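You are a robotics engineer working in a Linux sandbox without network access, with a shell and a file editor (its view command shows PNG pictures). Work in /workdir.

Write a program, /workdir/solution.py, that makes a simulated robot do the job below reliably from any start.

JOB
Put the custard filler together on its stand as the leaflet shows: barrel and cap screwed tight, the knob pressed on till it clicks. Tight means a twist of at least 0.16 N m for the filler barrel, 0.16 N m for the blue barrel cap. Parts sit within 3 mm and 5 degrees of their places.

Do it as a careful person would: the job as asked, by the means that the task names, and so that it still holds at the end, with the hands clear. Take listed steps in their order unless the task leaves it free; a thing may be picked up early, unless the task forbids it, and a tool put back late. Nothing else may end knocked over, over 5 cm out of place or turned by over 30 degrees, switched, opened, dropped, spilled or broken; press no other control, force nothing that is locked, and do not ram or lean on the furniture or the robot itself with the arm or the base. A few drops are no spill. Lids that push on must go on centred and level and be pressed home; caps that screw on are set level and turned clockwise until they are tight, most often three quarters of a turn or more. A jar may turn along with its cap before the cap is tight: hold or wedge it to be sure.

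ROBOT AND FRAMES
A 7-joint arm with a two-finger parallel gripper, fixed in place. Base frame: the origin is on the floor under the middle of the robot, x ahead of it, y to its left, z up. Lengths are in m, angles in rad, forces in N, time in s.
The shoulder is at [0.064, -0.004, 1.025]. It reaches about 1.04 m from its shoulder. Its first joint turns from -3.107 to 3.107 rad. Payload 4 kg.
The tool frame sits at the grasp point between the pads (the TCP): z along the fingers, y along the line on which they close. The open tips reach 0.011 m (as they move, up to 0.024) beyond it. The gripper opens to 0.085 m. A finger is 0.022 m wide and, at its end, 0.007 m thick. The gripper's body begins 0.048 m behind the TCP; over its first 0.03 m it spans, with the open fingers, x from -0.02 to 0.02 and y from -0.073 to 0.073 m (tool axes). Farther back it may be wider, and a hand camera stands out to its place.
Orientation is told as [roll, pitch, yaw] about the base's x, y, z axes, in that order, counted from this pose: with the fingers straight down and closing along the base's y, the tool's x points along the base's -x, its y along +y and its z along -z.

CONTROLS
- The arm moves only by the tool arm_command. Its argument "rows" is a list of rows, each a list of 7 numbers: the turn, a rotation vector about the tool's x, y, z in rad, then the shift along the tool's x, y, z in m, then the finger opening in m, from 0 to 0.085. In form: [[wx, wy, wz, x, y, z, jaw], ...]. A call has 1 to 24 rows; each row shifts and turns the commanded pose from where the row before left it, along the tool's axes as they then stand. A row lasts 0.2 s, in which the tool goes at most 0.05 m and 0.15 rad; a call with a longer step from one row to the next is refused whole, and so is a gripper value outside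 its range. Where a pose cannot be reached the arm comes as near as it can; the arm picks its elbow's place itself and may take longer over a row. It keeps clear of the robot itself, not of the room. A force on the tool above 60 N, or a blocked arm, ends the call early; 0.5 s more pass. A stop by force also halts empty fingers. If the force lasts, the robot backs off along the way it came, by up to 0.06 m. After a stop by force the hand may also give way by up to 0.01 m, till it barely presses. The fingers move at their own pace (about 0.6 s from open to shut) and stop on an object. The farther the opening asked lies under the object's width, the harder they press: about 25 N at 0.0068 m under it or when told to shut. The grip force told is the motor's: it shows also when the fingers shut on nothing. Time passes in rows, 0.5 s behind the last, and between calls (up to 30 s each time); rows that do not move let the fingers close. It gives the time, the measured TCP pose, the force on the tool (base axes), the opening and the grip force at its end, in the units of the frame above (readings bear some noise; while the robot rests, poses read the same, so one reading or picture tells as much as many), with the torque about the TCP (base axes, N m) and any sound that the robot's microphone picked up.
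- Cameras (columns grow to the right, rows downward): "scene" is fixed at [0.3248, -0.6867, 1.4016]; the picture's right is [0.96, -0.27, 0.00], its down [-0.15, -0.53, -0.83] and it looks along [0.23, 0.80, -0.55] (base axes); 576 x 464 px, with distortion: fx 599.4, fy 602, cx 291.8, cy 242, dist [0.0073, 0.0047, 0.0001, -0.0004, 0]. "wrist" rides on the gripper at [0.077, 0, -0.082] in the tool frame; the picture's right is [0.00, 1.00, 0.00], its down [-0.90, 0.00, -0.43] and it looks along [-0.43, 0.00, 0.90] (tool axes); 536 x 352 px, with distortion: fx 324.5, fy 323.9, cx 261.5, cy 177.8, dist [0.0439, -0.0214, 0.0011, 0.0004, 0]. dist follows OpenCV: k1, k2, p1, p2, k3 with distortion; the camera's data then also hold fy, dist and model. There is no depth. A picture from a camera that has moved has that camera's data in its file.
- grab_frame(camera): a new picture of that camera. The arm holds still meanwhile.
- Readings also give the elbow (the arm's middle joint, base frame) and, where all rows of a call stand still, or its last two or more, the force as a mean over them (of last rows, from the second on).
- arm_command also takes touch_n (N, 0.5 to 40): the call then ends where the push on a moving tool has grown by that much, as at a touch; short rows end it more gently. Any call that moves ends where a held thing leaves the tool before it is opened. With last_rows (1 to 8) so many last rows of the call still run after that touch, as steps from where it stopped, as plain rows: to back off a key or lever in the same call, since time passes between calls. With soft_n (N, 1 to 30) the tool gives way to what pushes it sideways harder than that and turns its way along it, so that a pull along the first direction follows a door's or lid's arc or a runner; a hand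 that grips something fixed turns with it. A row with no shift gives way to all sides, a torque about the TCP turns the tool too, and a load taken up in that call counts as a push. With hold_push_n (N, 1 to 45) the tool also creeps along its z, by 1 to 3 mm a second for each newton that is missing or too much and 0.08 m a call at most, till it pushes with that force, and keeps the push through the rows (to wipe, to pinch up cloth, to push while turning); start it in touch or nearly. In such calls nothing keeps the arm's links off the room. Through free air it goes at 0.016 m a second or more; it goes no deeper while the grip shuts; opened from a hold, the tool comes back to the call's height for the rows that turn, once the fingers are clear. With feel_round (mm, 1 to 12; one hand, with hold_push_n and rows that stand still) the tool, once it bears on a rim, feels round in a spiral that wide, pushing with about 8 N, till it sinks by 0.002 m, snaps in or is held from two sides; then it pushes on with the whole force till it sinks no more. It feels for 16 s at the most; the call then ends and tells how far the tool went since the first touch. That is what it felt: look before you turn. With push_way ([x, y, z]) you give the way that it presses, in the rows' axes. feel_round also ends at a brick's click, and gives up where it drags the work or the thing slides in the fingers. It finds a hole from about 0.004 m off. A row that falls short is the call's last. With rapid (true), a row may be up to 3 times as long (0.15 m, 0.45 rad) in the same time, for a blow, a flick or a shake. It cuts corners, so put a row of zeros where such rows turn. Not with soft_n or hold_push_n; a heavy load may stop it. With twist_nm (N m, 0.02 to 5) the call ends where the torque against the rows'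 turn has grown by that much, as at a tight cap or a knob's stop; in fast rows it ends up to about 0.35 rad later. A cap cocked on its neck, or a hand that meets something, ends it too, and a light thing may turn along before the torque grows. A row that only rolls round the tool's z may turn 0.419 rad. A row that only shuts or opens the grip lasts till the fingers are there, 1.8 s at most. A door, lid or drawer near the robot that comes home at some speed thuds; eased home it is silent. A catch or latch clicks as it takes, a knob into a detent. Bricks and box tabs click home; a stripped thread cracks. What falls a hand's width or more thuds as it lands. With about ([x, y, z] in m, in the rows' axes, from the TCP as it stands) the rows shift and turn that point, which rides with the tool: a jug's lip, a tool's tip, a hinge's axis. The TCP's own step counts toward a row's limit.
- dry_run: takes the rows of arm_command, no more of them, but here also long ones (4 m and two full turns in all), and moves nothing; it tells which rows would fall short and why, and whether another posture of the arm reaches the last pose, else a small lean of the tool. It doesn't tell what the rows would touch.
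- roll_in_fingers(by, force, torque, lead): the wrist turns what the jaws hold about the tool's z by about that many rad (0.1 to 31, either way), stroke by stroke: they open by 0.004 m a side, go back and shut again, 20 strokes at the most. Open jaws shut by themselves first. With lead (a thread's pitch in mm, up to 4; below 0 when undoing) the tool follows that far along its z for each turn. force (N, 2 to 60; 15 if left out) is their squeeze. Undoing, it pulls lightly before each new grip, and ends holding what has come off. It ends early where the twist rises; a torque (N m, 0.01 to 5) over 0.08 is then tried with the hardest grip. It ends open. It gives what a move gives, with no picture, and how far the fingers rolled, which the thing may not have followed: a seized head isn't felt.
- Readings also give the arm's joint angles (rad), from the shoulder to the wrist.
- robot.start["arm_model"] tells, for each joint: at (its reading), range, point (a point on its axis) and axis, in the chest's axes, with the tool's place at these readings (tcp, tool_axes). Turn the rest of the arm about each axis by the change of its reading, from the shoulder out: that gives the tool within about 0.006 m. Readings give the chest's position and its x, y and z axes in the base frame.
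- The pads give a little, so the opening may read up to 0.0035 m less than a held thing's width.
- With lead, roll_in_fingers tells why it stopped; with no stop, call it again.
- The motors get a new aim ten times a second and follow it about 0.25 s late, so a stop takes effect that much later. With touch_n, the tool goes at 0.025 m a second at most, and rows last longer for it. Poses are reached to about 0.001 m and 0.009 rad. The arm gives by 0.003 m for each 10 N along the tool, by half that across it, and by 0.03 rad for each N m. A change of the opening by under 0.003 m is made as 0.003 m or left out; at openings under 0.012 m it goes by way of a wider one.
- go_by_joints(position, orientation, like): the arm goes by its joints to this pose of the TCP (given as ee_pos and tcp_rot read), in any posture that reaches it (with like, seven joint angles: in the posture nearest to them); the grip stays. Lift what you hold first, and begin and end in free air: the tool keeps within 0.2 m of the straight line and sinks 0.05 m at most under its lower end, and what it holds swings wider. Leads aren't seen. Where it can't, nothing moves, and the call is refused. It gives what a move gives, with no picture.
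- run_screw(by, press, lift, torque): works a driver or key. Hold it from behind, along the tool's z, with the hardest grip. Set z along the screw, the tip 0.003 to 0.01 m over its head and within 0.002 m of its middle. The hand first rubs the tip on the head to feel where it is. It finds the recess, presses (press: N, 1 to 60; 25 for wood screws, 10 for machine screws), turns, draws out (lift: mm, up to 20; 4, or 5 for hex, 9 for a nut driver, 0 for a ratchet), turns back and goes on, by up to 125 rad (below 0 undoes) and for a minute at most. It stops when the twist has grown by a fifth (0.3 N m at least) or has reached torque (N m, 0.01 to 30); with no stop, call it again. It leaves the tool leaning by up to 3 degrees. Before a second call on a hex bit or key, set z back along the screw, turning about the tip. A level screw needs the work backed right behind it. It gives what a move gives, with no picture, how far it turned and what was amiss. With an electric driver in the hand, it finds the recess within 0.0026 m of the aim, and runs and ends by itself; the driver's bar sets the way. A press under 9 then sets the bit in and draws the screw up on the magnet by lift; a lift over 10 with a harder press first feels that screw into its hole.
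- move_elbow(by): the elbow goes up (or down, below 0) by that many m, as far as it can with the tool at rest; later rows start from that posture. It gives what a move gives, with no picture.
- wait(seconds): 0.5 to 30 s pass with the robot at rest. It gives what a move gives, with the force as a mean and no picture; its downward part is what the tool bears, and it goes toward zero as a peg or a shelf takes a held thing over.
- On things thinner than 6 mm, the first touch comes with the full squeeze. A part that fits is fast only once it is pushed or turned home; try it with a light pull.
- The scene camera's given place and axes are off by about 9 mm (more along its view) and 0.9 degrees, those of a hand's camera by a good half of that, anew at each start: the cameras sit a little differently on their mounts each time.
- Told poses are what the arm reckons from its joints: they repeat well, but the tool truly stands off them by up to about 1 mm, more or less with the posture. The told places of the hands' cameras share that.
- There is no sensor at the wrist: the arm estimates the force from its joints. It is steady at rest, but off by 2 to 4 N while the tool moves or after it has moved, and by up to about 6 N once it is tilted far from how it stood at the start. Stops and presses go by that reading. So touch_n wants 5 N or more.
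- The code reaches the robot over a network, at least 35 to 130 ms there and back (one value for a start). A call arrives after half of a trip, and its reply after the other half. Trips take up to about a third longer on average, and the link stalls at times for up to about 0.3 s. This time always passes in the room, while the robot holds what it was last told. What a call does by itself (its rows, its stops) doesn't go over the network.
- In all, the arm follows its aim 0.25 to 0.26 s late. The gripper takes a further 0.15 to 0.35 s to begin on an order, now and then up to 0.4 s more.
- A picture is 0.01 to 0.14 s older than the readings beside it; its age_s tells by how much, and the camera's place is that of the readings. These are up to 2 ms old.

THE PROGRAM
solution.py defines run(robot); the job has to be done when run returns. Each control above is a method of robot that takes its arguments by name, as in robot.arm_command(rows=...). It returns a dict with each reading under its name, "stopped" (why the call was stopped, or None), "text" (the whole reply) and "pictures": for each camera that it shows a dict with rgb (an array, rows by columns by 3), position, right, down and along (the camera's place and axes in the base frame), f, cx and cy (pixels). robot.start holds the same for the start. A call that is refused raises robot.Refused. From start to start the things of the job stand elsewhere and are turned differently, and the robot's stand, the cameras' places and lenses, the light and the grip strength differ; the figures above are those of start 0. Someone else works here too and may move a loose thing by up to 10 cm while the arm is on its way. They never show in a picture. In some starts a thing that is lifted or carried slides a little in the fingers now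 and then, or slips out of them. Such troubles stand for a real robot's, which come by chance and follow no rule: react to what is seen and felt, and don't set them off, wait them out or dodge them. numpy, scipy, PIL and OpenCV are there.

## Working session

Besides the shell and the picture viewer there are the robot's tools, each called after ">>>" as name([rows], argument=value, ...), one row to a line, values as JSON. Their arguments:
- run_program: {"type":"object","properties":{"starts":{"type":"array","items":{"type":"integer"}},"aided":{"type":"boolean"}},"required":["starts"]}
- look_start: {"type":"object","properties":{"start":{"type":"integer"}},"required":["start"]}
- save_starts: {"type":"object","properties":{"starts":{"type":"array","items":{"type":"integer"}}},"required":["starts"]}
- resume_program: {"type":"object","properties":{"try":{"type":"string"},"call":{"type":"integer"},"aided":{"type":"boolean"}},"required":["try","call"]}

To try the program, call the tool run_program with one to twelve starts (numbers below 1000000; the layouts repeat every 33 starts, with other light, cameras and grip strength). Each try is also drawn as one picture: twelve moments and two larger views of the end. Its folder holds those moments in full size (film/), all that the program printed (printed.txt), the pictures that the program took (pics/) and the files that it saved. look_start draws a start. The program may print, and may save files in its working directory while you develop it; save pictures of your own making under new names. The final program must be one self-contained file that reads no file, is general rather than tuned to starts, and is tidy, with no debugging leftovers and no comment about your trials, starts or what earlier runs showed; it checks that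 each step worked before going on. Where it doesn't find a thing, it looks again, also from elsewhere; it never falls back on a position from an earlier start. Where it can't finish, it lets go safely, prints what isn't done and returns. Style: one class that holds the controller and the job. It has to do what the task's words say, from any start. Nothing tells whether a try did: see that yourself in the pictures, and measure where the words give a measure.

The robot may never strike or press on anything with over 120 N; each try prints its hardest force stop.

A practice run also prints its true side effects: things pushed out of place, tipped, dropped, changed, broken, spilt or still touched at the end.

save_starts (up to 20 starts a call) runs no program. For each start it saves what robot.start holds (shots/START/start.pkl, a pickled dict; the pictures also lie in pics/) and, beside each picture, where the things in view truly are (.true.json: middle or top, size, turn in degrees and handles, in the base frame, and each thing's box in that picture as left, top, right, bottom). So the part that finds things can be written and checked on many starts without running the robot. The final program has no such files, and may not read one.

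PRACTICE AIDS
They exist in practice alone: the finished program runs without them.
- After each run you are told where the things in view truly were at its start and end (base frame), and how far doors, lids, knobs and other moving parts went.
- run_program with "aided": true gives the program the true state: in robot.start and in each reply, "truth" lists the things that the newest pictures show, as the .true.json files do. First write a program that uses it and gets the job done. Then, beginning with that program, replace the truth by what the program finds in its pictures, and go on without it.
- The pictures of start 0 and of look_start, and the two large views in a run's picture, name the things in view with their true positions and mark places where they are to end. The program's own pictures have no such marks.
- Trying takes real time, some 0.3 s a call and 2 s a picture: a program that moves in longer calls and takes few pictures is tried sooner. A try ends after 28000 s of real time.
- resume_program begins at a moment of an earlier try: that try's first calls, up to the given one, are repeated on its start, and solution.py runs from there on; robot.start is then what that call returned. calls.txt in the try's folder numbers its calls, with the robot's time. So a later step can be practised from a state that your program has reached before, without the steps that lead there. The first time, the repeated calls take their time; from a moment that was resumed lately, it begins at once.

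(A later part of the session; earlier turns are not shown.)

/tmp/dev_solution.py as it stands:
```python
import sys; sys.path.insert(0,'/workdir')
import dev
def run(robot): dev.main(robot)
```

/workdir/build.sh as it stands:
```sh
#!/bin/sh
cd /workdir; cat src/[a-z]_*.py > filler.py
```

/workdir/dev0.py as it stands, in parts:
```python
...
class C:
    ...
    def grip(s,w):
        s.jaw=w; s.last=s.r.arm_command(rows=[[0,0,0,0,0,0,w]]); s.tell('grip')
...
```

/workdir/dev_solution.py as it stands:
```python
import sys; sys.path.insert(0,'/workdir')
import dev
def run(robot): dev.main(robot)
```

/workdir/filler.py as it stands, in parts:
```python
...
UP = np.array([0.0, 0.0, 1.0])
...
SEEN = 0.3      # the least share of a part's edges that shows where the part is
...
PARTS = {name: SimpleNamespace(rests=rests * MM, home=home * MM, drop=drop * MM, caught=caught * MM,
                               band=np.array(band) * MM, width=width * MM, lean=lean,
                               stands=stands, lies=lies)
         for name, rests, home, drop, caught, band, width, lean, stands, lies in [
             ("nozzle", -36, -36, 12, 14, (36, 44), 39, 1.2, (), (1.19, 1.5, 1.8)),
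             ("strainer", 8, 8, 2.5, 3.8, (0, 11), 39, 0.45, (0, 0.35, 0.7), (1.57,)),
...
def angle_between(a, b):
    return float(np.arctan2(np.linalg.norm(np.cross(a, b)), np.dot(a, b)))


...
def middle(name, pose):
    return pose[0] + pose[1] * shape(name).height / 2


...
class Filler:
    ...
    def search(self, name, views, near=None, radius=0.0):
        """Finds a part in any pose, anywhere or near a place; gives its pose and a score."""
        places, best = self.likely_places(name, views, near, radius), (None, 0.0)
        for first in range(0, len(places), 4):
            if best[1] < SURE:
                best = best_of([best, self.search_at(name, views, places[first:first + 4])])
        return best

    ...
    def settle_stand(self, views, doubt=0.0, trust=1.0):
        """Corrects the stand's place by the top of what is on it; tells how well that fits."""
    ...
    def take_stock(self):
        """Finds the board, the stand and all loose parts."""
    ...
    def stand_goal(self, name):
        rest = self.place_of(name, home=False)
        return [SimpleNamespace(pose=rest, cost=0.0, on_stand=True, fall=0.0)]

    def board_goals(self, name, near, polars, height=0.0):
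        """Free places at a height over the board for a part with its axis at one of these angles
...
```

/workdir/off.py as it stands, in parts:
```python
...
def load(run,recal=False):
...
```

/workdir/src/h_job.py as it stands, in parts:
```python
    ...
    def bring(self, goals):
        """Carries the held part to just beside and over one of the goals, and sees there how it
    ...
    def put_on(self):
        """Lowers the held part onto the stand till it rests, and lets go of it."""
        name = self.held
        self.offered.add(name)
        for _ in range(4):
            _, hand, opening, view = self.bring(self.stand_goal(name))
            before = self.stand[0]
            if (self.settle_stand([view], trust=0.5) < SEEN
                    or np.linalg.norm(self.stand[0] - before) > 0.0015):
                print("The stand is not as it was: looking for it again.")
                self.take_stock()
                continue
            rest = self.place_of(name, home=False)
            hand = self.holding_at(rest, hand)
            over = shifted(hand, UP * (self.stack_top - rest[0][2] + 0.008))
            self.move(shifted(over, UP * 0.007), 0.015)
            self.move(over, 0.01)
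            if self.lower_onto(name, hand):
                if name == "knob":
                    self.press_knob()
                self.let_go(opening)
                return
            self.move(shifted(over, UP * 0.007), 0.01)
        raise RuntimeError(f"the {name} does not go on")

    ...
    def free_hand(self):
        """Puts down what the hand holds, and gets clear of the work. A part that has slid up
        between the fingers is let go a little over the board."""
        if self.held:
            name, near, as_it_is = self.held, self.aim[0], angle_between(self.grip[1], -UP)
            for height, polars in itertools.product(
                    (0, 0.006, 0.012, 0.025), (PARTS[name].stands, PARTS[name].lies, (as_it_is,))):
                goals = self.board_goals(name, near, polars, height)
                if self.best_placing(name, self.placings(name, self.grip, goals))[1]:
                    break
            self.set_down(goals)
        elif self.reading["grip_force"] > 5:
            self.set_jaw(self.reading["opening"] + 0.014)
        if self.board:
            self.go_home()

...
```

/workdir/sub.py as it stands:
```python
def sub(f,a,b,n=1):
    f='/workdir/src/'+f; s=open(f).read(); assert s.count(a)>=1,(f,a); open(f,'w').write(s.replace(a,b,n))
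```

>>> run_program(starts=[1001,1002,1003,1004,1005,1006,1007,1008,1009,1010,1011,1012], aided=true)

```text
start 1001: the program ran to its end; ended at 965 s after 532 calls; force stops 0; side effects: none; picture: runs/030_start1001/film.png
truly, at the start (base frame, m): brass nozzle middle [0.419, -0.109, 0.833], turned 135.0 degrees; green strainer middle [0.584, 0.304, 0.813], turned -174.0 degrees; piston rod middle [0.418, 0.134, 0.869], turned -158.0 degrees; red stop collar middle [0.477, -0.146, 0.824], turned -115.0 degrees; filler barrel middle [0.58, 0.245, 0.857], turned -90.0 degrees; blue barrel cap middle [0.45, 0.276, 0.817], turned 148.0 degrees; black push knob middle [0.498, -0.231, 0.823], turned 41.0 degrees; filler stand middle [0.53, 0.03, 0.847], turned -90.0 degrees; empty sachet middle [0.602, 0.41, 0.8], its own corners [[0.577, 0.451, 0.8], [0.58, 0.368, 0.8], [0.626, 0.371, 0.8], [0.624, 0.452, 0.8]], 100% lying open; yellow prep board middle [0.53, 0.03, 0.823], turned -90.0 degrees
truly, at the end (base frame, m): brass nozzle middle [0.531, 0.031, 0.875], turned -34.0 degrees; green strainer middle [0.532, 0.031, 0.899], turned -34.0 degrees; piston rod middle [0.531, 0.03, 0.969], turned -5.0 degrees; red stop collar middle [0.531, 0.031, 0.995], turned 91.0 degrees; filler barrel middle [0.531, 0.03, 0.923], turned 61.0 degrees; blue barrel cap middle [0.531, 0.03, 0.97], turned -58.0 degrees; black push knob middle [0.531, 0.03, 1.034], turned -119.0 degrees; filler stand middle [0.531, 0.03, 0.847], turned -90.0 degrees; yellow prep board middle [0.53, 0.03, 0.823], turned -90.0 degrees; filler leaflet middle [0.765, 0.03, 0.933], turned -90.0 degrees

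start 1002: the program ran to its end; ended at 1611 s after 924 calls; force stops 0; side effects: filler nozzle on the floor; picture: runs/030_start1002/film.png
truly, at the start (base frame, m): brass nozzle middle [0.501, 0.269, 0.825], turned -4.0 degrees; green strainer middle [0.501, 0.03, 0.811], turned 164.0 degrees; piston rod middle [0.522, -0.074, 0.869], turned -130.0 degrees; red stop collar middle [0.709, -0.237, 0.824], turned -168.0 degrees; filler barrel middle [0.639, 0.188, 0.833], turned -116.0 degrees; blue barrel cap middle [0.67, 0.32, 0.815], turned -10.0 degrees; black push knob middle [0.503, -0.162, 0.822], turned 26.0 degrees
truly, at the end (base frame, m): brass nozzle middle [0.046, 0.173, 0.06], turned 175.0 degrees; green strainer middle [0.501, 0.03, 0.811], turned 164.0 degrees; piston rod middle [0.522, -0.074, 0.869], turned -130.0 degrees; red stop collar middle [0.709, -0.237, 0.824], turned -168.0 degrees; filler barrel middle [0.606, -0.15, 0.857], turned -139.0 degrees; blue barrel cap middle [0.67, 0.32, 0.815], turned -10.0 degrees; black push knob middle [0.503, -0.162, 0.822], turned 25.0 degrees; filler stand middle [0.63, 0.03, 0.847], turned -90.0 degrees; yellow prep board middle [0.63, 0.03, 0.823], turned -90.0 degrees

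start 1003: the program ran to its end; ended at 1083 s after 610 calls; force stops 0; side effects: none; picture: runs/030_start1003/film.png
truly, at the start (base frame, m): brass nozzle middle [0.511, 0.196, 0.833], turned -75.0 degrees; green strainer middle [0.713, 0.224, 0.813], turned -105.0 degrees; piston rod middle [0.657, -0.145, 0.869], turned -54.0 degrees; red stop collar middle [0.715, -0.247, 0.824], turned 47.0 degrees; filler barrel middle [0.519, 0.11, 0.833], turned -68.0 degrees; blue barrel cap middle [0.603, 0.134, 0.817], turned -36.0 degrees; black push knob middle [0.52, -0.208, 0.823], turned -101.0 degrees
truly, at the end (base frame, m): green strainer middle [0.629, -0.02, 0.899], turned -133.0 degrees; piston rod middle [0.63, -0.02, 0.969], turned -13.0 degrees; red stop collar middle [0.63, -0.02, 0.995], turned 26.0 degrees; filler barrel middle [0.63, -0.02, 0.923], turned -60.0 degrees; blue barrel cap middle [0.63, -0.02, 0.969], turned -26.0 degrees; black push knob middle [0.63, -0.02, 1.034], turned -51.0 degrees; filler stand middle [0.63, -0.02, 0.847], turned -90.0 degrees; yellow prep board middle [0.63, -0.02, 0.823], turned -90.0 degrees

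start 1004: the program ran to its end; ended at 969 s after 541 calls; force stops 0; side effects: none; picture: runs/030_start1004/film.png
truly, at the start (base frame, m): brass nozzle middle [0.752, -0.231, 0.833], turned 16.0 degrees; green strainer middle [0.63, -0.169, 0.813], turned -90.0 degrees; piston rod middle [0.735, -0.155, 0.869], turned -90.0 degrees; red stop collar middle [0.649, -0.228, 0.824], turned -90.0 degrees; filler barrel middle [0.542, 0.082, 0.831], turned -104.0 degrees; blue barrel cap middle [0.566, 0.025, 0.817], turned 6.0 degrees; black push knob middle [0.563, -0.229, 0.823], turned 12.0 degrees; filler stand middle [0.68, -0.02, 0.847], turned -90.0 degrees; yellow prep board middle [0.68, -0.02, 0.823], turned -90.0 degrees
truly, at the end (base frame, m): brass nozzle middle [0.681, -0.02, 0.875], turned -11.0 degrees; green strainer middle [0.681, -0.02, 0.899], turned 68.0 degrees; piston rod middle [0.681, -0.02, 0.969], turned -116.0 degrees; red stop collar middle [0.681, -0.02, 0.995], turned -40.0 degrees; filler barrel middle [0.681, -0.02, 0.923], turned 82.0 degrees; blue barrel cap middle [0.681, -0.02, 0.969], turned -94.0 degrees; black push knob middle [0.681, -0.02, 1.034], turned -37.0 degrees; filler stand middle [0.681, -0.02, 0.847], turned -90.0 degrees; yellow prep board middle [0.68, -0.02, 0.823], turned -90.0 degrees

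start 1005: the program ran to its end; ended at 925 s after 517 calls; force stops 0; side effects: none; picture: runs/030_start1005/film.png
truly, at the start (base frame, m): brass nozzle middle [0.698, 0.24, 0.833], turned 162.0 degrees; green strainer middle [0.634, 0.244, 0.813], turned -100.0 degrees; piston rod middle [0.74, -0.159, 0.869], turned -113.0 degrees; red stop collar middle [0.589, -0.196, 0.813], turned -91.0 degrees; filler barrel middle [0.813, 0.25, 0.833], turned -93.0 degrees; blue barrel cap middle [0.603, 0.092, 0.816], turned 104.0 degrees; black push knob middle [0.639, -0.12, 0.823], turned 95.0 degrees; filler stand middle [0.73, -0.02, 0.847], turned -90.0 degrees; yellow prep board middle [0.73, -0.02, 0.823], turned -90.0 degrees
truly, at the end (base frame, m): brass nozzle middle [0.73, -0.02, 0.875], turned 135.0 degrees; green strainer middle [0.73, -0.021, 0.899], turned 48.0 degrees; piston rod middle [0.73, -0.02, 0.969], turned -77.0 degrees; red stop collar middle [0.73, -0.02, 0.995], turned 145.0 degrees; filler barrel middle [0.73, -0.02, 0.923], turned -81.0 degrees; blue barrel cap middle [0.73, -0.02, 0.969], turned 38.0 degrees; black push knob middle [0.73, -0.02, 1.034], turned -135.0 degrees; filler stand middle [0.73, -0.02, 0.847], turned -90.0 degrees

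start 1006: the program ran to its end; ended at 841 s after 486 calls; force stops 0; side effects: none; picture: runs/030_start1006/film.png
truly, at the start (base frame, m): brass nozzle middle [0.622, -0.162, 0.833], turned -4.0 degrees; green strainer middle [0.563, 0.271, 0.811], turned -142.0 degrees; piston rod middle [0.473, -0.207, 0.869], turned -86.0 degrees; red stop collar middle [0.668, -0.27, 0.824], turned -178.0 degrees; filler barrel middle [0.66, 0.23, 0.833], turned -143.0 degrees; blue barrel cap middle [0.457, 0.038, 0.817], turned -25.0 degrees; black push knob middle [0.549, -0.141, 0.823], turned 88.0 degrees; filler stand middle [0.58, -0.02, 0.847], turned -90.0 degrees; yellow prep board middle [0.58, -0.02, 0.823], turned -90.0 degrees
truly, at the end (base frame, m): brass nozzle middle [0.58, -0.02, 0.875], turned 46.0 degrees; piston rod middle [0.58, -0.02, 0.969], turned 36.0 degrees; red stop collar middle [0.581, -0.021, 0.995], turned 142.0 degrees; filler barrel middle [0.58, -0.02, 0.923], turned -92.0 degrees; blue barrel cap middle [0.58, -0.02, 0.969], turned -94.0 degrees; black push knob middle [0.58, -0.02, 1.034], turned 138.0 degrees; filler stand middle [0.58, -0.02, 0.847], turned -90.0 degrees; yellow prep board middle [0.58, -0.02, 0.823], turned -90.0 degrees

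start 1007: the program ran to its end; ended at 956 s after 544 calls; force stops 0; side effects: none; picture: runs/030_start1007/film.png
truly, at the start (base frame, m): brass nozzle middle [0.545, 0.155, 0.833], turned 15.0 degrees; green strainer middle [0.617, 0.173, 0.813], turned -153.0 degrees; piston rod middle [0.687, -0.348, 0.813], turned 9.0 degrees; red stop collar middle [0.544, -0.048, 0.824], turned -66.0 degrees; filler barrel middle [0.711, 0.277, 0.833], turned -125.0 degrees; blue barrel cap middle [0.507, 0.312, 0.814], turned 166.0 degrees; black push knob middle [0.607, -0.259, 0.821], turned -47.0 degrees; filler stand middle [0.63, 0.03, 0.847], turned -90.0 degrees; yellow prep board middle [0.63, 0.03, 0.823], turned -90.0 degrees
truly, at the end (base frame, m): green strainer middle [0.631, 0.029, 0.899], turned -24.0 degrees; piston rod middle [0.631, 0.029, 0.969], turned -80.0 degrees; red stop collar middle [0.631, 0.029, 0.995], turned 24.0 degrees; filler barrel middle [0.631, 0.03, 0.923], turned -60.0 degrees; blue barrel cap middle [0.631, 0.03, 0.969], turned -77.0 degrees; black push knob middle [0.631, 0.029, 1.034], turned 109.0 degrees; filler stand middle [0.631, 0.03, 0.847], turned -90.0 degrees; yellow prep board middle [0.63, 0.03, 0.823], turned -90.0 degrees

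start 1008: the program ran to its end; ended at 834 s after 446 calls; force stops 0; side effects: none; picture: runs/030_start1008/film.png
truly, at the start (base frame, m): brass nozzle middle [0.675, 0.194, 0.833], turned 39.0 degrees; green strainer middle [0.521, 0.025, 0.813], turned 100.0 degrees; piston rod middle [0.533, -0.286, 0.869], turned 51.0 degrees; red stop collar middle [0.456, -0.019, 0.816], turned -62.0 degrees; filler barrel middle [0.606, 0.065, 0.833], turned -43.0 degrees; blue barrel cap middle [0.529, 0.189, 0.817], turned -117.0 degrees; black push knob middle [0.498, -0.202, 0.82], turned -136.0 degrees
truly, at the end (base frame, m): brass nozzle middle [0.631, -0.069, 0.875], turned -171.0 degrees; green strainer middle [0.631, -0.069, 0.899], turned -100.0 degrees; piston rod middle [0.631, -0.069, 0.969], turned -119.0 degrees; red stop collar middle [0.631, -0.069, 0.995], turned 27.0 degrees; filler barrel middle [0.631, -0.07, 0.923], turned -39.0 degrees; blue barrel cap middle [0.631, -0.07, 0.969], turned 23.0 degrees; black push knob middle [0.631, -0.069, 1.034], turned -83.0 degrees; filler stand middle [0.631, -0.07, 0.847], turned -90.0 degrees; yellow prep board middle [0.63, -0.07, 0.823], turned -90.0 degrees

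start 1009: the program ran to its end; ended at 982 s after 559 calls; force stops 0; side effects: none; picture: runs/030_start1009/film.png
truly, at the start (base frame, m): brass nozzle middle [0.452, -0.03, 0.825], turned -35.0 degrees; green strainer middle [0.607, 0.125, 0.813], turned 83.0 degrees; piston rod middle [0.61, -0.437, 0.813], turned -2.0 degrees; red stop collar middle [0.494, -0.235, 0.824], turned 54.0 degrees; filler barrel middle [0.53, 0.252, 0.829], turned -50.0 degrees; blue barrel cap middle [0.466, 0.198, 0.815], turned -170.0 degrees; black push knob middle [0.561, -0.207, 0.823], turned -4.0 degrees
truly, at the end (base frame, m): brass nozzle middle [0.58, -0.069, 0.875], turned 105.0 degrees; green strainer middle [0.581, -0.069, 0.899], turned -128.0 degrees; piston rod middle [0.58, -0.07, 0.969], turned -91.0 degrees; red stop collar middle [0.581, -0.07, 0.995], turned -116.0 degrees; filler barrel middle [0.58, -0.07, 0.923], turned -150.0 degrees; blue barrel cap middle [0.58, -0.07, 0.969], turned -165.0 degrees; black push knob middle [0.58, -0.07, 1.034], turned 176.0 degrees; filler stand middle [0.58, -0.07, 0.847], turned -90.0 degrees; yellow prep board middle [0.58, -0.07, 0.823], turned -90.0 degrees

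start 1010: the program ran to its end; ended at 880 s after 509 calls; force stops 0; side effects: none; picture: runs/030_start1010/film.png
truly, at the start (base frame, m): brass nozzle middle [0.733, 0.357, 0.833], turned -33.0 degrees; green strainer middle [0.659, 0.194, 0.813], turned -59.0 degrees; piston rod middle [0.575, -0.152, 0.869], turned 78.0 degrees; red stop collar middle [0.68, -0.193, 0.824], turned -169.0 degrees; filler barrel middle [0.562, 0.16, 0.833], turned -34.0 degrees; blue barrel cap middle [0.568, 0.346, 0.815], turned -161.0 degrees; black push knob middle [0.547, -0.066, 0.82], turned -47.0 degrees
truly, at the end (base frame, m): brass nozzle middle [0.681, 0.079, 0.875], turned -123.0 degrees; green strainer middle [0.681, 0.079, 0.899], turned -179.0 degrees; piston rod middle [0.681, 0.08, 0.969], turned 159.0 degrees; red stop collar middle [0.681, 0.08, 0.995], turned -108.0 degrees; filler barrel middle [0.68, 0.08, 0.923], turned 160.0 degrees; blue barrel cap middle [0.68, 0.08, 0.969], turned 32.0 degrees; black push knob middle [0.681, 0.08, 1.034], turned 113.0 degrees; filler stand middle [0.68, 0.08, 0.847], turned -90.0 degrees; yellow prep board middle [0.68, 0.08, 0.823], turned -90.0 degrees

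start 1011: the program ran to its end; ended at 1259 s after 693 calls; force stops 0; side effects: none; picture: runs/030_start1011/film.png
truly, at the start (base frame, m): brass nozzle middle [0.676, 0.234, 0.814], turned -165.0 degrees; green strainer middle [0.464, -0.128, 0.813], turned -72.0 degrees; piston rod middle [0.478, -0.205, 0.869], turned -77.0 degrees; red stop collar middle [0.649, -0.323, 0.824], turned 109.0 degrees; filler barrel middle [0.439, 0.062, 0.83], turned 117.0 degrees; blue barrel cap middle [0.485, 0.131, 0.817], turned 51.0 degrees; black push knob middle [0.513, -0.3, 0.823], turned 51.0 degrees
truly, at the end (base frame, m): brass nozzle middle [0.581, -0.071, 0.875], turned -105.0 degrees; green strainer middle [0.581, -0.07, 0.899], turned 107.0 degrees; piston rod middle [0.581, -0.07, 0.969], turned 113.0 degrees; red stop collar middle [0.581, -0.07, 0.995], turned -61.0 degrees; filler barrel middle [0.58, -0.07, 0.923], turned -19.0 degrees; blue barrel cap middle [0.58, -0.07, 0.969], turned -158.0 degrees; black push knob middle [0.581, -0.07, 1.034], turned -119.0 degrees; filler stand middle [0.58, -0.07, 0.847], turned -90.0 degrees; yellow prep board middle [0.58, -0.07, 0.823], turned -90.0 degrees

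start 1012: the program ran to its end; ended at 864 s after 502 calls; force stops 0; side effects: none; picture: runs/030_start1012/film.png
truly, at the start (base frame, m): brass nozzle middle [0.58, 0.21, 0.836], turned -90.0 degrees; green strainer middle [0.561, 0.274, 0.813], turned 15.0 degrees; piston rod middle [0.42, -0.001, 0.869], turned -25.0 degrees; red stop collar middle [0.614, -0.191, 0.824], turned -55.0 degrees; filler barrel middle [0.421, 0.212, 0.833], turned 7.0 degrees; blue barrel cap middle [0.411, 0.309, 0.817], turned -123.0 degrees; black push knob middle [0.433, -0.09, 0.823], turned 38.0 degrees; filler stand middle [0.53, 0.08, 0.847], turned -90.0 degrees; yellow prep board middle [0.53, 0.08, 0.823], turned -90.0 degrees; empty sachet middle [0.602, 0.46, 0.8], its own corners [[0.577, 0.501, 0.8], [0.58, 0.418, 0.8], [0.626, 0.421, 0.8], [0.624, 0.502, 0.8]], 100% lying open
truly, at the end (base frame, m): green strainer middle [0.53, 0.079, 0.899], turned 36.0 degrees; piston rod middle [0.53, 0.08, 0.969], turned 16.0 degrees; red stop collar middle [0.53, 0.08, 0.995], turned -75.0 degrees; filler barrel middle [0.53, 0.08, 0.923], turned 179.0 degrees; blue barrel cap middle [0.53, 0.08, 0.969], turned -114.0 degrees; black push knob middle [0.53, 0.08, 1.034], turned 90.0 degrees; filler stand middle [0.53, 0.08, 0.847], turned -90.0 degrees; yellow prep board middle [0.53, 0.08, 0.823], turned -90.0 degrees; filler leaflet middle [0.765, 0.08, 0.933], turned -90.0 degrees
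```

```bash
cd /workdir; for r in runs/030_*; do echo "== $r"; grep -h "Setback\|Error\|Not done" $r/log.txt | cut -c1-110 | uniq -c; done; head -32 runs/030_start1002/log.txt | cut -c1-200
```

```text
== runs/030_start1001
      1 Setback: the cap is no longer where it was.
== runs/030_start1002
     11 Setback: the nozzle is not where it seemed to be.
      1 Setback: the nozzle is not to be seen.
      3 Setback: the nozzle is not where it seemed to be.
      1 Not done: nozzle, strainer, barrel, piston, cap, collar, knob.
== runs/030_start1003
      1 Setback: the barrel slipped out of the fingers.
      1 Setback: the barrel is no longer where it was.
== runs/030_start1004
      1 Setback: the strainer cannot be put there as it is held.
== runs/030_start1005
== runs/030_start1006
== runs/030_start1007
== runs/030_start1008
== runs/030_start1009
      1 Setback: the cap is not where it seemed to be.
== runs/030_start1010
      1 Setback: the cap is no longer where it was.
== runs/030_start1011
      1 Setback: the nozzle does not go on.
== runs/030_start1012
0 t0 free hand None
39 t56   stand nec d[0.2 0.1 0. ] 0.0d s0.44 [0.2 0.1]
55 t103   stand nec d[-0.1 -0.4  0. ] 0.0d s0.48 [ 0.1 -0.3]
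55 t103 found noz 1.3mm,1d, str 0.3mm,-1d, bar 1.1mm,0d, pis 0.8mm,0d, cap 1.1mm,3d, col 1.6mm,2d, kno 2.6mm,-4d board [0.63 0.03] 0.0 0.0 stand [0.63 0.03]
67 t118   search bar 0.9mm,1d 0.79 s0.62 1.6s 3
67 t118 located bar 0.9mm,1d
67 t118 grip barrel goals 4 lean 45 tilt 47 head -140 foot [-46.198  -0.     61.196] open 72 0.9s
73 t131   reach bar d[-0.2  0.1  0. ] 0.0d s0.39
83 t147   held ['bar d[ 0.7  0.1 -0.2] 0.7d s0.58'] 0.4 bar 0.2mm,-1d
88 t157 ===== nozzle
   ! 92 heard: thud
102 t177   search none 0.00 s0.50 0.1s 3
Setback: the nozzle is not where it seemed to be.
102 t177 free hand None
133 t220   stand nec d[0.3 0.4 0. ] 0.0d s0.45 [0.5 0. ]
149 t254   stand nec d[-0.4 -0.5  0. ] 0.0d s0.51 [ 0.  -0.4]
149 t254 found noz 991.0mm,-50d !!, str 0.2mm,-2d, bar 0.5mm,0d, pis 1.0mm,0d, cap 5.5mm,2d !!, col 2.2mm,1d, kno 2.3mm,-4d board [0.632 0.028] 0.0 0.0 stand [0.63 0.03]
149 t254 ===== nozzle
162 t273   search noz 991.8mm,-55d !! 0.36 s0.23 2.5s 3
Setback: the nozzle is not where it seemed to be.
162 t273 free hand None
193 t316   stand nec d[-0.1  0.8  0. ] 0.0d s0.41 [-0.1  0.4]
209 t357   stand nec d[ 0.2 -0.8  0. ] 0.0d s0.50 [ 0.2 -0.5]
209 t357 found noz 991.3mm,-47d !!, str 0.4mm,-1d, bar 0.6mm,0d, pis 0.4mm,0d, cap 0.8mm,4d, col 1.8mm,2d, kno 3.1mm,-4d !! board [0.63 0.03] 0.0 0.0 stand [0.63 0.03]
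209 t357 ===== nozzle
221 t373   search noz 988.0mm,-50d !! 0.37 s0.21 2.3s 3
Setback: the nozzle is not where it seemed to be.
221 t373 free hand None
252 t414   stand nec d[0.2 0.5 0. ] 0.0d s0.42 [ 0.3 -0. ]
268 t457   stand nec d[-0.2 -0.4  0. ] 0.0d s0.51 [ 0.1 -0.4]
268 t457 found noz 990.9mm,-46d !!, str 0.4mm,-1d, bar 0.4mm,0d, pis 0.6mm,0d, cap 1.1mm,4d, col 1.4mm,3d, kno 2.6mm,-3d board [0.632 0.028] 0.0 0.0 stand [0.63 0.03]
268 t457 ===== nozzle
```

View /workdir/runs/030_start1002/film.png

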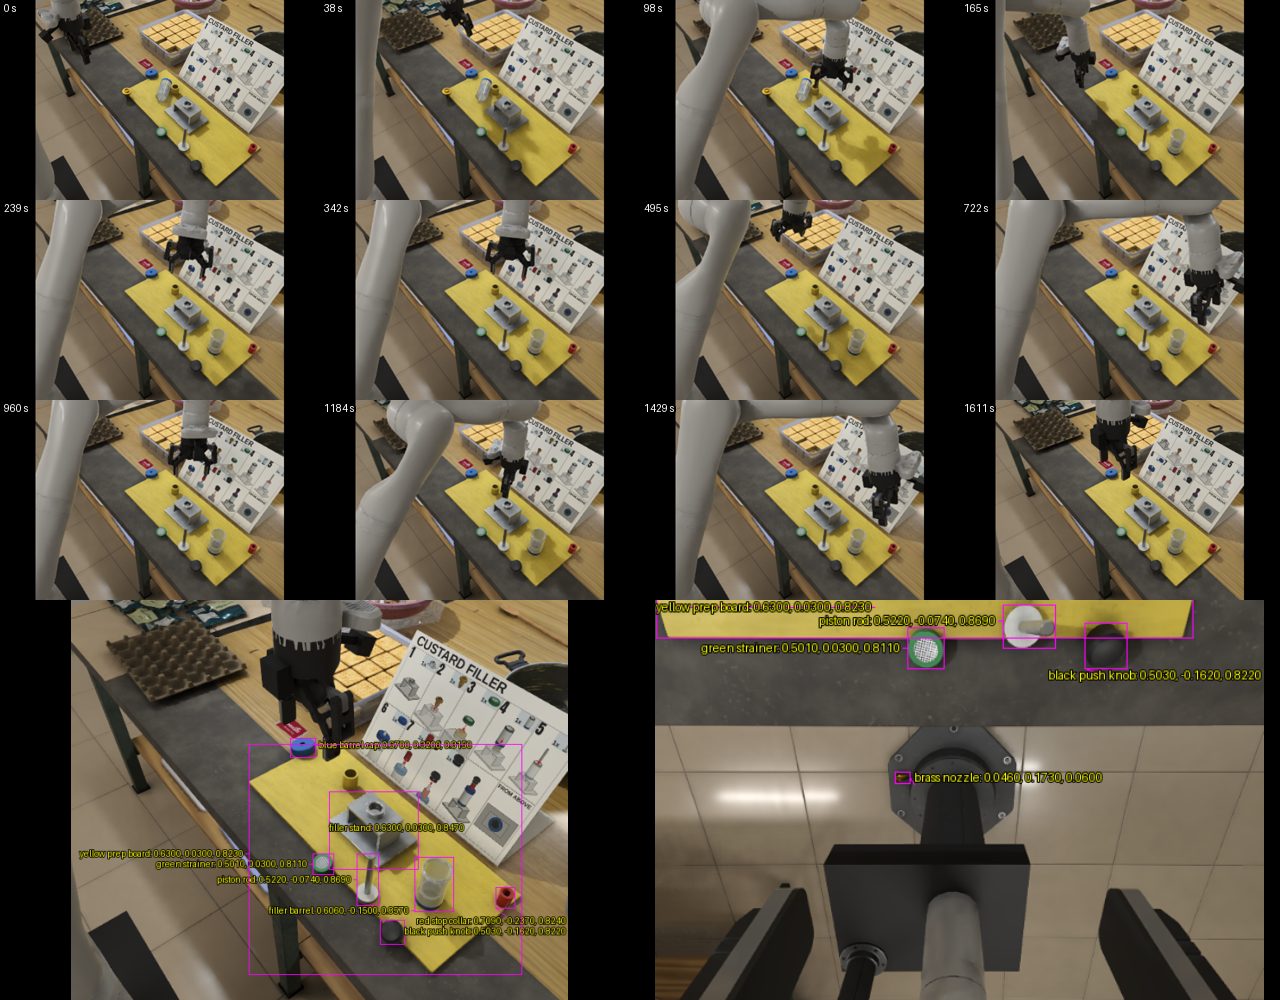

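```bash
cd /workdir && awk '$1>=80 && $1<=98' runs/030_start1002/calls.log | sed -E 's/ T=\[[^]]*\]//' | cut -c1-250; python - <<'E'
import pickle
D=pickle.load(open('runs/030_start1002/shots.pkl','rb'))
last=None
for s in D['shots'][:26]:
    t=[x for x in (s['truth'] or []) if 'nozzle' in x['name']]
    print(s['n'],s['reading']['time_s'],s['tag'],t and (t[0]['centre'],t[0].get('tilt')))
E
ls runs/030_start1002/film; grep -B12 -A6 "does not go on" runs/030_start1011/log.txt | cut -c1-200;  grep -B6 -A6 "cannot be put" runs/030_start1004/log.txt | cut -c1-200
```

```text
80 arm_ {'rows': 4} t=144.5 p=[0.598, -0.1577, 1.0532] r=[0.008, 0.789, -2.267] F=[0.0, -1.7, -0.4] o=0.0492 g=22.1 J=[-0.34, 0.59, 0.6, 1.41, -1.09, 1.52, 1.99] 
81 arm_ {'rows': 4} t=146.1 p=[0.598, -0.1576, 0.9142] r=[0.008, 0.789, -2.265] F=[0.5, -0.3, -0.1] o=0.0492 g=21.8 J=[-0.37, 0.76, 0.54, 1.6, -1.22, 1.34, 2.29] 
82 wait {'seconds': 0.5} t=147.2 p=[0.5985, -0.1573, 0.9142] r=[0.008, 0.789, -2.265] F=[0.2, -0.3, -0.3] o=0.0492 g=21.9 J=[-0.36, 0.76, 0.54, 1.6, -1.22, 1.34, 2.28] 
83 shot 18 reach barrel
84 arm_ {'rows': 2} t=149.4 p=[0.599, -0.1577, 0.899] r=[0.008, 0.789, -2.265] F=[-0.7, -2.2, -1.1] o=0.0492 g=22.7 J=[-0.36, 0.79, 0.55, 1.61, -1.24, 1.33, 2.32] 
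85 arm_ {'rows': 12, 'touch_n': 6} t=152.6 p=[0.5996, -0.1572, 0.8846] r=[0.008, 0.789, -2.265] F=[-0.2, -0.6, 0.9] o=0.0492 g=21.9 J=[-0.37, 0.82, 0.53, 1.61, -1.25, 1.31, 2.35] stopped in row 12: the force on the tool changed by as much as was aske
86 arm_ {'rows': 3, 'touch_n': 6} t=153.8 p=[0.5989, -0.1573, 0.8845] r=[0.008, 0.784, -2.255] F=[0.5, -1.0, 5.5] o=0.0492 g=22.3 J=[-0.36, 0.82, 0.53, 1.61, -1.25, 1.32, 2.34] 
87 arm_ {'rows': 1} t=155.5 p=[0.5988, -0.1574, 0.8844] r=[0.008, 0.784, -2.255] F=[-0.4, -2.0, 0.2] o=0.0665 g=0.1 J=[-0.37, 0.82, 0.53, 1.61, -1.25, 1.32, 2.35] 
88 arm_ {'rows': 5} t=157.2 p=[0.5983, -0.1574, 0.9313] r=[0.01, 0.784, -2.255] F=[0.0, -2.0, -0.6] o=0.0668 g=0.0 J=[-0.36, 0.74, 0.55, 1.57, -1.19, 1.36, 2.25] 
90 arm_ {'rows': 2} t=159.2 p=[0.5984, -0.1572, 0.9806] r=[0.008, 0.784, -2.255] F=[0.6, -0.7, 0.2] o=0.0665 g=0.1 J=[-0.34, 0.67, 0.58, 1.52, -1.15, 1.43, 2.15] 
91 arm_ {'rows': 1} t=160.4 p=[0.5983, -0.1572, 0.9806] r=[0.008, 0.784, -2.255] F=[0.6, -0.8, 0.3] o=0.0852 g=0.1 J=[-0.34, 0.67, 0.58, 1.52, -1.15, 1.43, 2.15] 
92 arm_ {'rows': 18} t=165.4 p=[0.4978, 0.2721, 0.9195] r=[-0.002, 0.0, -0.757] F=[0.0, -1.0, 0.1] o=0.0852 g=0.1 J=[0.84, 0.62, 0.48, 1.46, -0.3, 1.13, 2.08] heard: thud
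93 wait {'seconds': 0.5} t=166.5 p=[0.4977, 0.2722, 0.9193] r=[-0.002, 0.0, -0.757] F=[0.1, -0.9, 0.2] o=0.0852 g=0.0 J=[0.84, 0.62, 0.48, 1.46, -0.3, 1.13, 2.08] 
94 shot 19 locate nozzle
96 arm_ {'rows': 15} t=170.6 p=[0.508, 0.271, 0.9194] r=[-0.003, -0.003, -2.653] F=[1.2, -0.1, 0.8] o=0.0852 g=0.1 J=[1.05, 0.75, 0.94, 1.44, -0.62, 1.27, 0.44] 
97 wait {'seconds': 0.5} t=171.7 p=[0.5082, 0.271, 0.9196] r=[-0.003, -0.003, -2.649] F=[1.4, -0.1, 0.9] o=0.0852 g=0.0 J=[1.05, 0.75, 0.94, 1.44, -0.62, 1.26, 0.44] 
98 shot 20 locate nozzle
4 10.4 survey ([0.501, 0.269, 0.825], 0)
7 13.8 survey ([0.501, 0.269, 0.825], 0)
10 19.1 survey ([0.501, 0.269, 0.825], 0)
15 28.4 survey ([0.501, 0.269, 0.825], 0)
19 32.7 survey ([0.501, 0.269, 0.825], 0)
23 37.6 survey ([0.501, 0.269, 0.825], 0)
27 41.9 survey ([0.501, 0.269, 0.825], 0)
31 45.9 survey ([0.501, 0.269, 0.825], 0)
35 51.0 survey ([0.501, 0.269, 0.825], 0)
39 56.2 survey ([0.501, 0.269, 0.825], 0)
43 89.4 survey ([0.501, 0.269, 0.825], 0)
47 93.8 survey ([0.501, 0.269, 0.825], 0)
51 98.2 survey ([0.501, 0.269, 0.825], 0)
55 102.7 survey ([0.501, 0.269, 0.825], 0)
59 107.7 locate barrel ([0.501, 0.269, 0.825], 0)
63 112.9 locate barrel ([0.501, 0.269, 0.825], 0)
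67 118.2 locate barrel ([0.501, 0.269, 0.825], 0)
72 127.1 reach barrel ([0.501, 0.269, 0.825], 0)
83 147.2 held barrel ([0.501, 0.269, 0.825], 0)
94 166.5 locate nozzle ([0.047, 0.173, 0.06], 68)
98 171.7 locate nozzle ([0.046, 0.173, 0.06], 68)
102 177.4 locate nozzle ([0.046, 0.173, 0.06], 68)
109 191.6 survey ([0.046, 0.173, 0.06], 68)
113 195.9 survey ([0.046, 0.173, 0.06], 68)
117 200.9 survey ([0.046, 0.173, 0.06], 68)
121 205.3 survey ([0.046, 0.173, 0.06], 68)
00_0s.png
01_38s.png
02_98s.png
03_165s.png
04_239s.png
05_342s.png
06_495s.png
07_722s.png
08_960s.png
09_1184s.png
10_1429s.png
11_1611s.png
181 t290   stand nec d[-0.2  0.2  0. ] 0.0d s0.50 [-0.1 -0.9]
181 t290 found noz NONE, str 1.2mm,1d, bar 1.7mm,0d, pis 1.3mm,0d, cap 1.8mm,3d, col 2.3mm,2d, kno 2.4mm,2d board [ 0.582 -0.074] 0.0 0.0 stand [ 0.58  -0.071]
186 t311   held ['noz d[-2.2 -1.6  7.6] 2.6d s0.41'] 0.1 noz 1.6mm,0d
186 t311   stand nec d[-0.1 -0.2  0. ] 0.0d s0.23 [-0.1 -0.9]
The stand is not as it was: looking for it again.
215 t346   stand nec d[ 0.2 -0.3  0. ] 0.0d s0.51 [ 0.1 -1.2]
215 t346 found noz NONE, str 1.1mm,2d, bar 1.8mm,0d, pis 0.9mm,0d, cap 1.9mm,3d, col 1.8mm,2d, kno 1.9mm,3d board [ 0.58  -0.072] 0.0 0.0 stand [ 0.58  -0.071]
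220 t367   held ['noz d[-2.2 -1.4  4.2] 3.7d s0.47'] 0.1 noz 1.6mm,0d
220 t367   stand nec d[0.6 0.  0. ] 0.0d s0.23 [ 0.1 -1.2]
The stand is not as it was: looking for it again.
249 t402   stand nec d[-4.4 -0.   0. ] 0.0d s0.48 [ 0.7 -1.2]
249 t402 found noz NONE, str 1.5mm,1d, bar 1.7mm,0d, pis 1.3mm,0d, cap 1.9mm,4d, col 2.3mm,1d, kno 2.0mm,2d board [ 0.582 -0.074] 0.0 0.0 stand [ 0.581 -0.071]
Setback: the nozzle does not go on.
249 t402 free hand nozzle
253 t418   held ['noz d[ 1.6  1.8 -2.4] 2.0d s0.31'] 0.6 noz 1.2mm,-1d
290 t473   stand nec d[-0.8  0.5  0. ] 0.0d s0.46 [-0.1 -0.8]
306 t506   stand nec d[ 0.1 -0.5  0. ] 0.0d s0.49 [-0.  -1.3]
306 t506 found noz 0.9mm,1d, str 1.1mm,2d, bar 2.1mm,0d, pis 1.2mm,0d, cap 1.7mm,4d, col 1.9mm,1d, kno 2.7mm,2d board [ 0.58  -0.072] 0.0 0.0 stand [ 0.58  -0.071]
306 t506 ===== nozzle
125 t213   search kno 1.1mm,5d 0.66 s0.64 1.0s 3
125 t213   search pis 2.3mm,3d 0.66 s0.16 1.1s 3
125 t213 located str 1.2mm,0d
125 t213 grip strainer goals 1 lean 0 tilt 0 head -120 foot [ 0.     0.    24.754] open 61 0.4s
131 t227   reach str d[0.3 0.3 0. ] 0.0d s0.80
139 t236   held ['str d[ 0.7 -2.4  3.1] 2.4d s0.81'] 5.8 str 1.4mm,1d
Setback: the strainer cannot be put there as it is held.
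139 t236 free hand strainer
144 t244   held ['str d[-0.1 -0.1 -0.1] 3.7d s0.79'] 0.6 str 0.3mm,-1d
181 t293   stand noz d[ 0.3 -0.   0. ] 0.0d s0.62 [1.7 0.1]
181 t293 found str 0.9mm,1d, bar 1.5mm,0d, pis 1.5mm,0d, cap 0.8mm,1d, col 1.7mm,2d, kno 1.5mm,2d board [ 0.684 -0.02 ] 0.0 0.0 stand [ 0.682 -0.02 ]
181 t293 ===== strainer
189 t319 check strainer None ['str d[-0.1 -0.3  0.2] 0.0d s0.36', 'str d[-0.1 -0.3 -4.3] 0.0d s0.36', 'str d[ 0.2  1.7 -3.9] 0.0d s0.23', 'str d[ 0.1 -0.   0.2] 5.7d s0.35'] ([0.687, 0.188, 0.813], 0)
```

```bash
cd /workdir && python - <<'E'
import glob,re,numpy as np,collections
S=collections.defaultdict(list); C=collections.defaultdict(list); R=collections.defaultdict(list); H=collections.defaultdict(list)
for f in sorted(glob.glob('runs/021_*/log.txt')+glob.glob('runs/02[3-9]_*/log.txt')+glob.glob('runs/03*/log.txt')):
    L=open(f).read().split('\n')
    for a,b in zip(L,L[1:]):
        m=re.search(r'stand (\w+) d.* s([\d.]+)',b)
        if m and 'held' in a: S[m[1]].append((float(m[2]),f[5:-8]))
        m=re.search(r'check (\w+) (-?[\d.]+) (\[.*?\'\])',b)
        if m: C[m[1]].append((max(map(float,re.findall(r' s([\d.]+)',m[3])[:3])),f[5:-8]))
        m=re.search(r'reach (\w+) d.* s([\d.]+)',a)
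        if m and 'no longer' not in b: R[m[1]].append((float(m[2]),f[5:-8]))
for t,D in (('stand',S),('check',C),('reach',R)):
    for k,v in D.items():
        x=np.array([a for a,_ in v]); print(t,k,len(x),np.percentile(x,[0,5,25,50]).round(2),sorted(v)[:4])
E
grep -c "stand is not as" runs/02[1-9]_*/log.txt runs/03*/log.txt | grep -v ":0"
```

```text
stand nec 69 [0.19 0.23 0.47 0.54] [(0.19, '023_start92'), (0.2, '023_start80'), (0.2, '030_start1011'), (0.23, '030_start1011')]
stand noz 63 [0.18 0.45 0.57 0.65] [(0.18, '023_start77'), (0.42, '030_start1011'), (0.43, '023_start66'), (0.45, '023_start80')]
stand str 60 [0.64 0.65 0.69 0.71] [(0.64, '023_start77'), (0.64, '028_start211'), (0.65, '023_start69'), (0.65, '023_start80')]
stand bar 60 [0.45 0.46 0.51 0.54] [(0.45, '030_start1012'), (0.46, '021_start61'), (0.46, '028_start211'), (0.46, '030_start1011')]
stand pis 61 [0.4  0.45 0.5  0.55] [(0.4, '030_start1011'), (0.43, '021_start57'), (0.45, '021_start53'), (0.45, '023_start69')]
stand cap 59 [0.37 0.48 0.69 0.8 ] [(0.37, '025_start69'), (0.41, '030_start1011'), (0.48, '027_start158'), (0.48, '028_start228')]
stand col 59 [0.7  0.71 0.76 0.79] [(0.7, '023_start91'), (0.7, '025_start69'), (0.71, '028_start228'), (0.71, '030_start1001')]
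check nozzle 59 [0.54 0.57 0.66 0.72] [(0.54, '023_start80'), (0.55, '027_start170'), (0.57, '023_start69'), (0.57, '028_start211')]
check strainer 59 [0.59 0.67 0.71 0.73] [(0.59, '028_start222'), (0.65, '027_start147'), (0.66, '027_start158'), (0.67, '027_start193')]
check barrel 118 [0.42 0.46 0.5  0.53] [(0.42, '028_start222'), (0.45, '023_start66'), (0.45, '027_start158'), (0.45, '028_start228')]
check piston 59 [0.52 0.56 0.62 0.65] [(0.52, '027_start158'), (0.54, '028_start211'), (0.55, '028_start228'), (0.56, '028_start222')]
check cap 116 [0.52 0.55 0.6  0.63] [(0.52, '023_start66'), (0.53, '025_start69'), (0.53, '028_start213'), (0.54, '025_start69')]
check collar 58 [0.51 0.56 0.61 0.68] [(0.51, '025_start69'), (0.51, '028_start211'), (0.54, '027_start170'), (0.56, '028_start213')]
check knob 65 [0.4  0.45 0.5  0.56] [(0.4, '027_start170'), (0.42, '028_start213'), (0.43, '023_start80'), (0.45, '021_start40')]
reach bar 197 [0.35 0.41 0.47 0.51] [(0.35, '023_start91'), (0.37, '023_start80'), (0.37, '028_start213'), (0.39, '023_start66')]
reach noz 75 [0.53 0.58 0.65 0.72] [(0.53, '023_start66'), (0.55, '028_start202'), (0.55, '030_start1011'), (0.57, '023_start69')]
reach str 67 [0.65 0.7  0.74 0.76] [(0.65, '030_start1006'), (0.67, '023_start77'), (0.68, '023_start66'), (0.7, '027_start165')]
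reach pis 79 [0.54 0.61 0.67 0.73] [(0.54, '023_start98'), (0.56, '023_start98'), (0.56, '027_start184'), (0.6, '027_start182')]
reach cap 144 [0.31 0.41 0.65 0.72] [(0.31, '028_start213'), (0.33, '025_start69'), (0.34, '023_start69'), (0.35, '023_start69')]
reach col 86 [0.46 0.56 0.68 0.73] [(0.46, '030_start1005'), (0.51, '027_start147'), (0.54, '028_start228'), (0.56, '023_start66')]
reach kno 73 [0.41 0.44 0.49 0.55] [(0.41, '023_start91'), (0.41, '027_start170'), (0.43, '025_start69'), (0.43, '030_start1010')]
runs/023_start77/log.txt:1
runs/023_start80/log.txt:1
runs/023_start92/log.txt:1
runs/030_start1011/log.txt:4
```

```bash
cd /workdir && python - <<'E'
from sub import sub
sub('h_job.py','''        self.offered.add(name)
        for _ in range(4):
            _, hand, opening, view = self.bring(self.stand_goal(name))
            before = self.stand[0]
            if (self.settle_stand([view], trust=0.5) < SEEN
                    or np.linalg.norm(self.stand[0] - before) > 0.0015):
                print("The stand is not as it was: looking for it again.")
                self.take_stock()
                continue
''','''        self.offered.add(name)
        just_found = False      # the held part may hide the stand from the camera
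        for _ in range(4):
            _, hand, opening, view = self.bring(self.stand_goal(name))
            before = self.stand[0]
            shows = self.settle_stand([view], trust=0.5) > SEEN
            if not (shows or just_found) or np.linalg.norm(self.stand[0] - before) > 0.0015:
                print("The stand does not show where it was: looking for it again.")
                self.take_stock()
                just_found = True
                continue
            just_found = False
''')
E
./build.sh; cat > t33.py <<'E'
from off import *
for run in sorted(glob.glob('runs/030_*')+glob.glob('runs/028_start214')+glob.glob('runs/027_*')):
    D=pickle.load(open(run+'/shots.pkl','rb')); out=[]
    for s in D['shots']:
        if s['tag']=='held strainer':
            t=[x for x in s['truth'] if 'strainer' in x['name']]
            R=Rotation.from_euler('xyz',s['reading']['tcp_rot']).as_matrix()@np.diag([-1.,1,-1])
            if t: out.append((s['n'],((R.T@(np.array(t[0]['centre'])-s['reading']['ee_pos'])-middle('strainer',s['grip']))*1000).round(1).tolist(),t[0]['tilt']))
    print(run[5:],out,[l.split('s0')[-1][:40] for l in open(run+'/log.txt') if "held ['str" in l])
E
OMP_NUM_THREADS=1 timeout 500 python t33.py | tr -d '\\' | cut -c1-220
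```

```text
027_start147 [(188, [-0.3, -0.0, -0.6], 1)] [".78'] 1.7 str 1.1mm,1dn"]
027_start158 [(172, [-0.7, 0.3, -0.3], 2)] [".74'] 0.1 str 0.7mm,-2dn"]
027_start165 [(141, [0.1, -0.2, -0.2], 1)] [".74'] 0.3 str 0.5mm,-1dn"]
027_start167 [(134, [0.1, -0.4, -0.5], 0)] [".76'] 0.9 str 1.3mm,0dn"]
027_start170 [(182, [0.4, -0.2, -0.5], 1)] [".66'] 0.1 str 0.8mm,-1dn"]
027_start171 [(274, [1.2, -0.6, -0.4], 2)] [".77'] 0.2 str 1.2mm,-2dn"]
027_start173 [(155, [-0.5, 0.0, 0.2], 0)] [".79'] 0.2 str 0.4mm,0dn"]
027_start177 [(165, [0.4, 0.4, -0.1], 1)] [".67'] 0.1 str 0.6mm,-1dn"]
027_start182 [(153, [-0.7, -1.4, -0.4], 0)] [".74'] 0.1 str 1.5mm,0dn"]
027_start184 [(204, [-0.5, 0.4, -0.0], 1)] [".73'] 0.2 str 0.8mm,-1dn"]
027_start187 [(158, [-0.8, 0.1, -0.0], 0)] [".81'] 0.1 str 0.7mm,0dn"]
027_start193 [(213, [0.3, 0.3, 0.0], 0)] [".77'] 0.5 str 0.8mm,0dn"]
028_start214 [(236, [-1.3, -1.0, -4.8], 0)] [".78'] 4.7 str 1.2mm,1dn"]
030_start1001 [(129, [1.2, 0.1, -0.1], 1)] [".76'] 0.8 str 0.4mm,-1dn"]
030_start1002 [] []
030_start1003 [(168, [-1.0, -0.0, -0.1], 1)] [".79'] 0.3 str 0.7mm,-1dn"]
030_start1004 [(139, [0.9, 0.6, -5.7], 2), (144, [-0.7, 0.6, -0.2], 1), (221, [0.3, 0.6, -0.3], 0)] [".81'] 5.8 str 1.4mm,1dn", ".79'] 0.6 str 0.3mm,-1dn", ".80'] 0.3 str 1.0mm,0dn"]
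030_start1005 [(184, [-0.7, 0.3, 0.0], 0)] [".73'] 0.0 str 0.7mm,0dn"]
030_start1006 [(145, [-1.3, -0.5, -1.4], 3)] [".77'] 0.9 str 1.7mm,-3dn"]
030_start1007 [(140, [-1.2, -0.5, 0.1], 0)] [".76'] 0.1 str 1.2mm,0dn"]
030_start1008 [(139, [0.3, 0.1, -0.6], 0)] [".73'] 0.2 str 0.7mm,0dn"]
030_start1009 [(140, [-0.9, 0.1, 0.4], 0)] [".72'] 0.3 str 1.0mm,0dn"]
030_start1010 [(135, [0.3, 0.4, -0.6], 0)] [".76'] 0.2 str 0.7mm,0dn"]
030_start1011 [(387, [0.8, 0.3, -0.4], 1)] [".75'] 0.2 str 0.8mm,-1dn"]
030_start1012 [(159, [0.4, 0.1, -1.0], 0)] [".76'] 0.3 str 1.2mm,0dn"]
```

```bash
cd /workdir && python - <<'E'
from sub import sub
sub('h_job.py','''            name, near, as_it_is = self.held, self.aim[0], angle_between(self.grip[1], -UP)
            for height, polars in itertools.product(
                    (0, 0.006, 0.012, 0.025), (PARTS[name].stands, PARTS[name].lies, (as_it_is,))):
                goals = self.board_goals(name, near, polars, height)
''','''            name, as_it_is = self.held, (angle_between(self.grip[1], -UP),)
            ways = PARTS[name].stands, PARTS[name].lies, as_it_is
            for polars, height in [*itertools.product(ways, (0, 0.006, 0.012)), (as_it_is, 0.025)]:
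                goals = self.board_goals(name, self.aim[0], polars, height)
''')
E
./build.sh; awk 'length>100' src/*.py; OMP_NUM_THREADS=1 timeout 500 python t32.py 12 | cut -c1-250; cp dev_solution.py solution.py
```

```text
nozzle {'stand': 10, 'freed': 2} ['>4,h-3,t6', '>1,h-3,t2'] []
strainer {'freed': 5, 'stand': 7} ['>0,h9,t14', '>0,h9,t16', '>0,h9,t19', '>0,h9,t23', '>0,h3,t14'] []
barrel {'freed': 11, 'stand': 1} ['>90,h-3,t25', '>0,h-3,t35', '>0,h-3,t49', '>0,h-3,t56', '>0,h-3,t38', '>90,h-3,t4', '>90,h-3,t11', '>90,h-3,t20', '>90,h-3,t15', '>0,h-3,t58', '>0,h-3,t37'] []
piston {'stand': 5, 'freed': 7} ['>0,h-3,t43', '>97,h-3,t5', '>97,h-3,t21', '>97,h-3,t16', '>0,h-3,t4', '>0,h-3,t4', '>97,h-3,t16'] []
cap {'freed': 1, 'stand': 11} ['>0,h3,t3'] []
collar {'freed': 10, 'stand': 2} ['>90,h-3,t55', '>0,h-3,t43', '>90,h3,t49', '>90,h-3,t56', '>90,h-3,t38', '>14,h-3,t60', '>90,h-3,t1', '>90,h3,t50', '>90,h-3,t33', '>90,h-3,t37'] []
knob {'stand': 10, 'freed': 2} ['>0,h-3,t30', '>0,h-3,t34'] []
```

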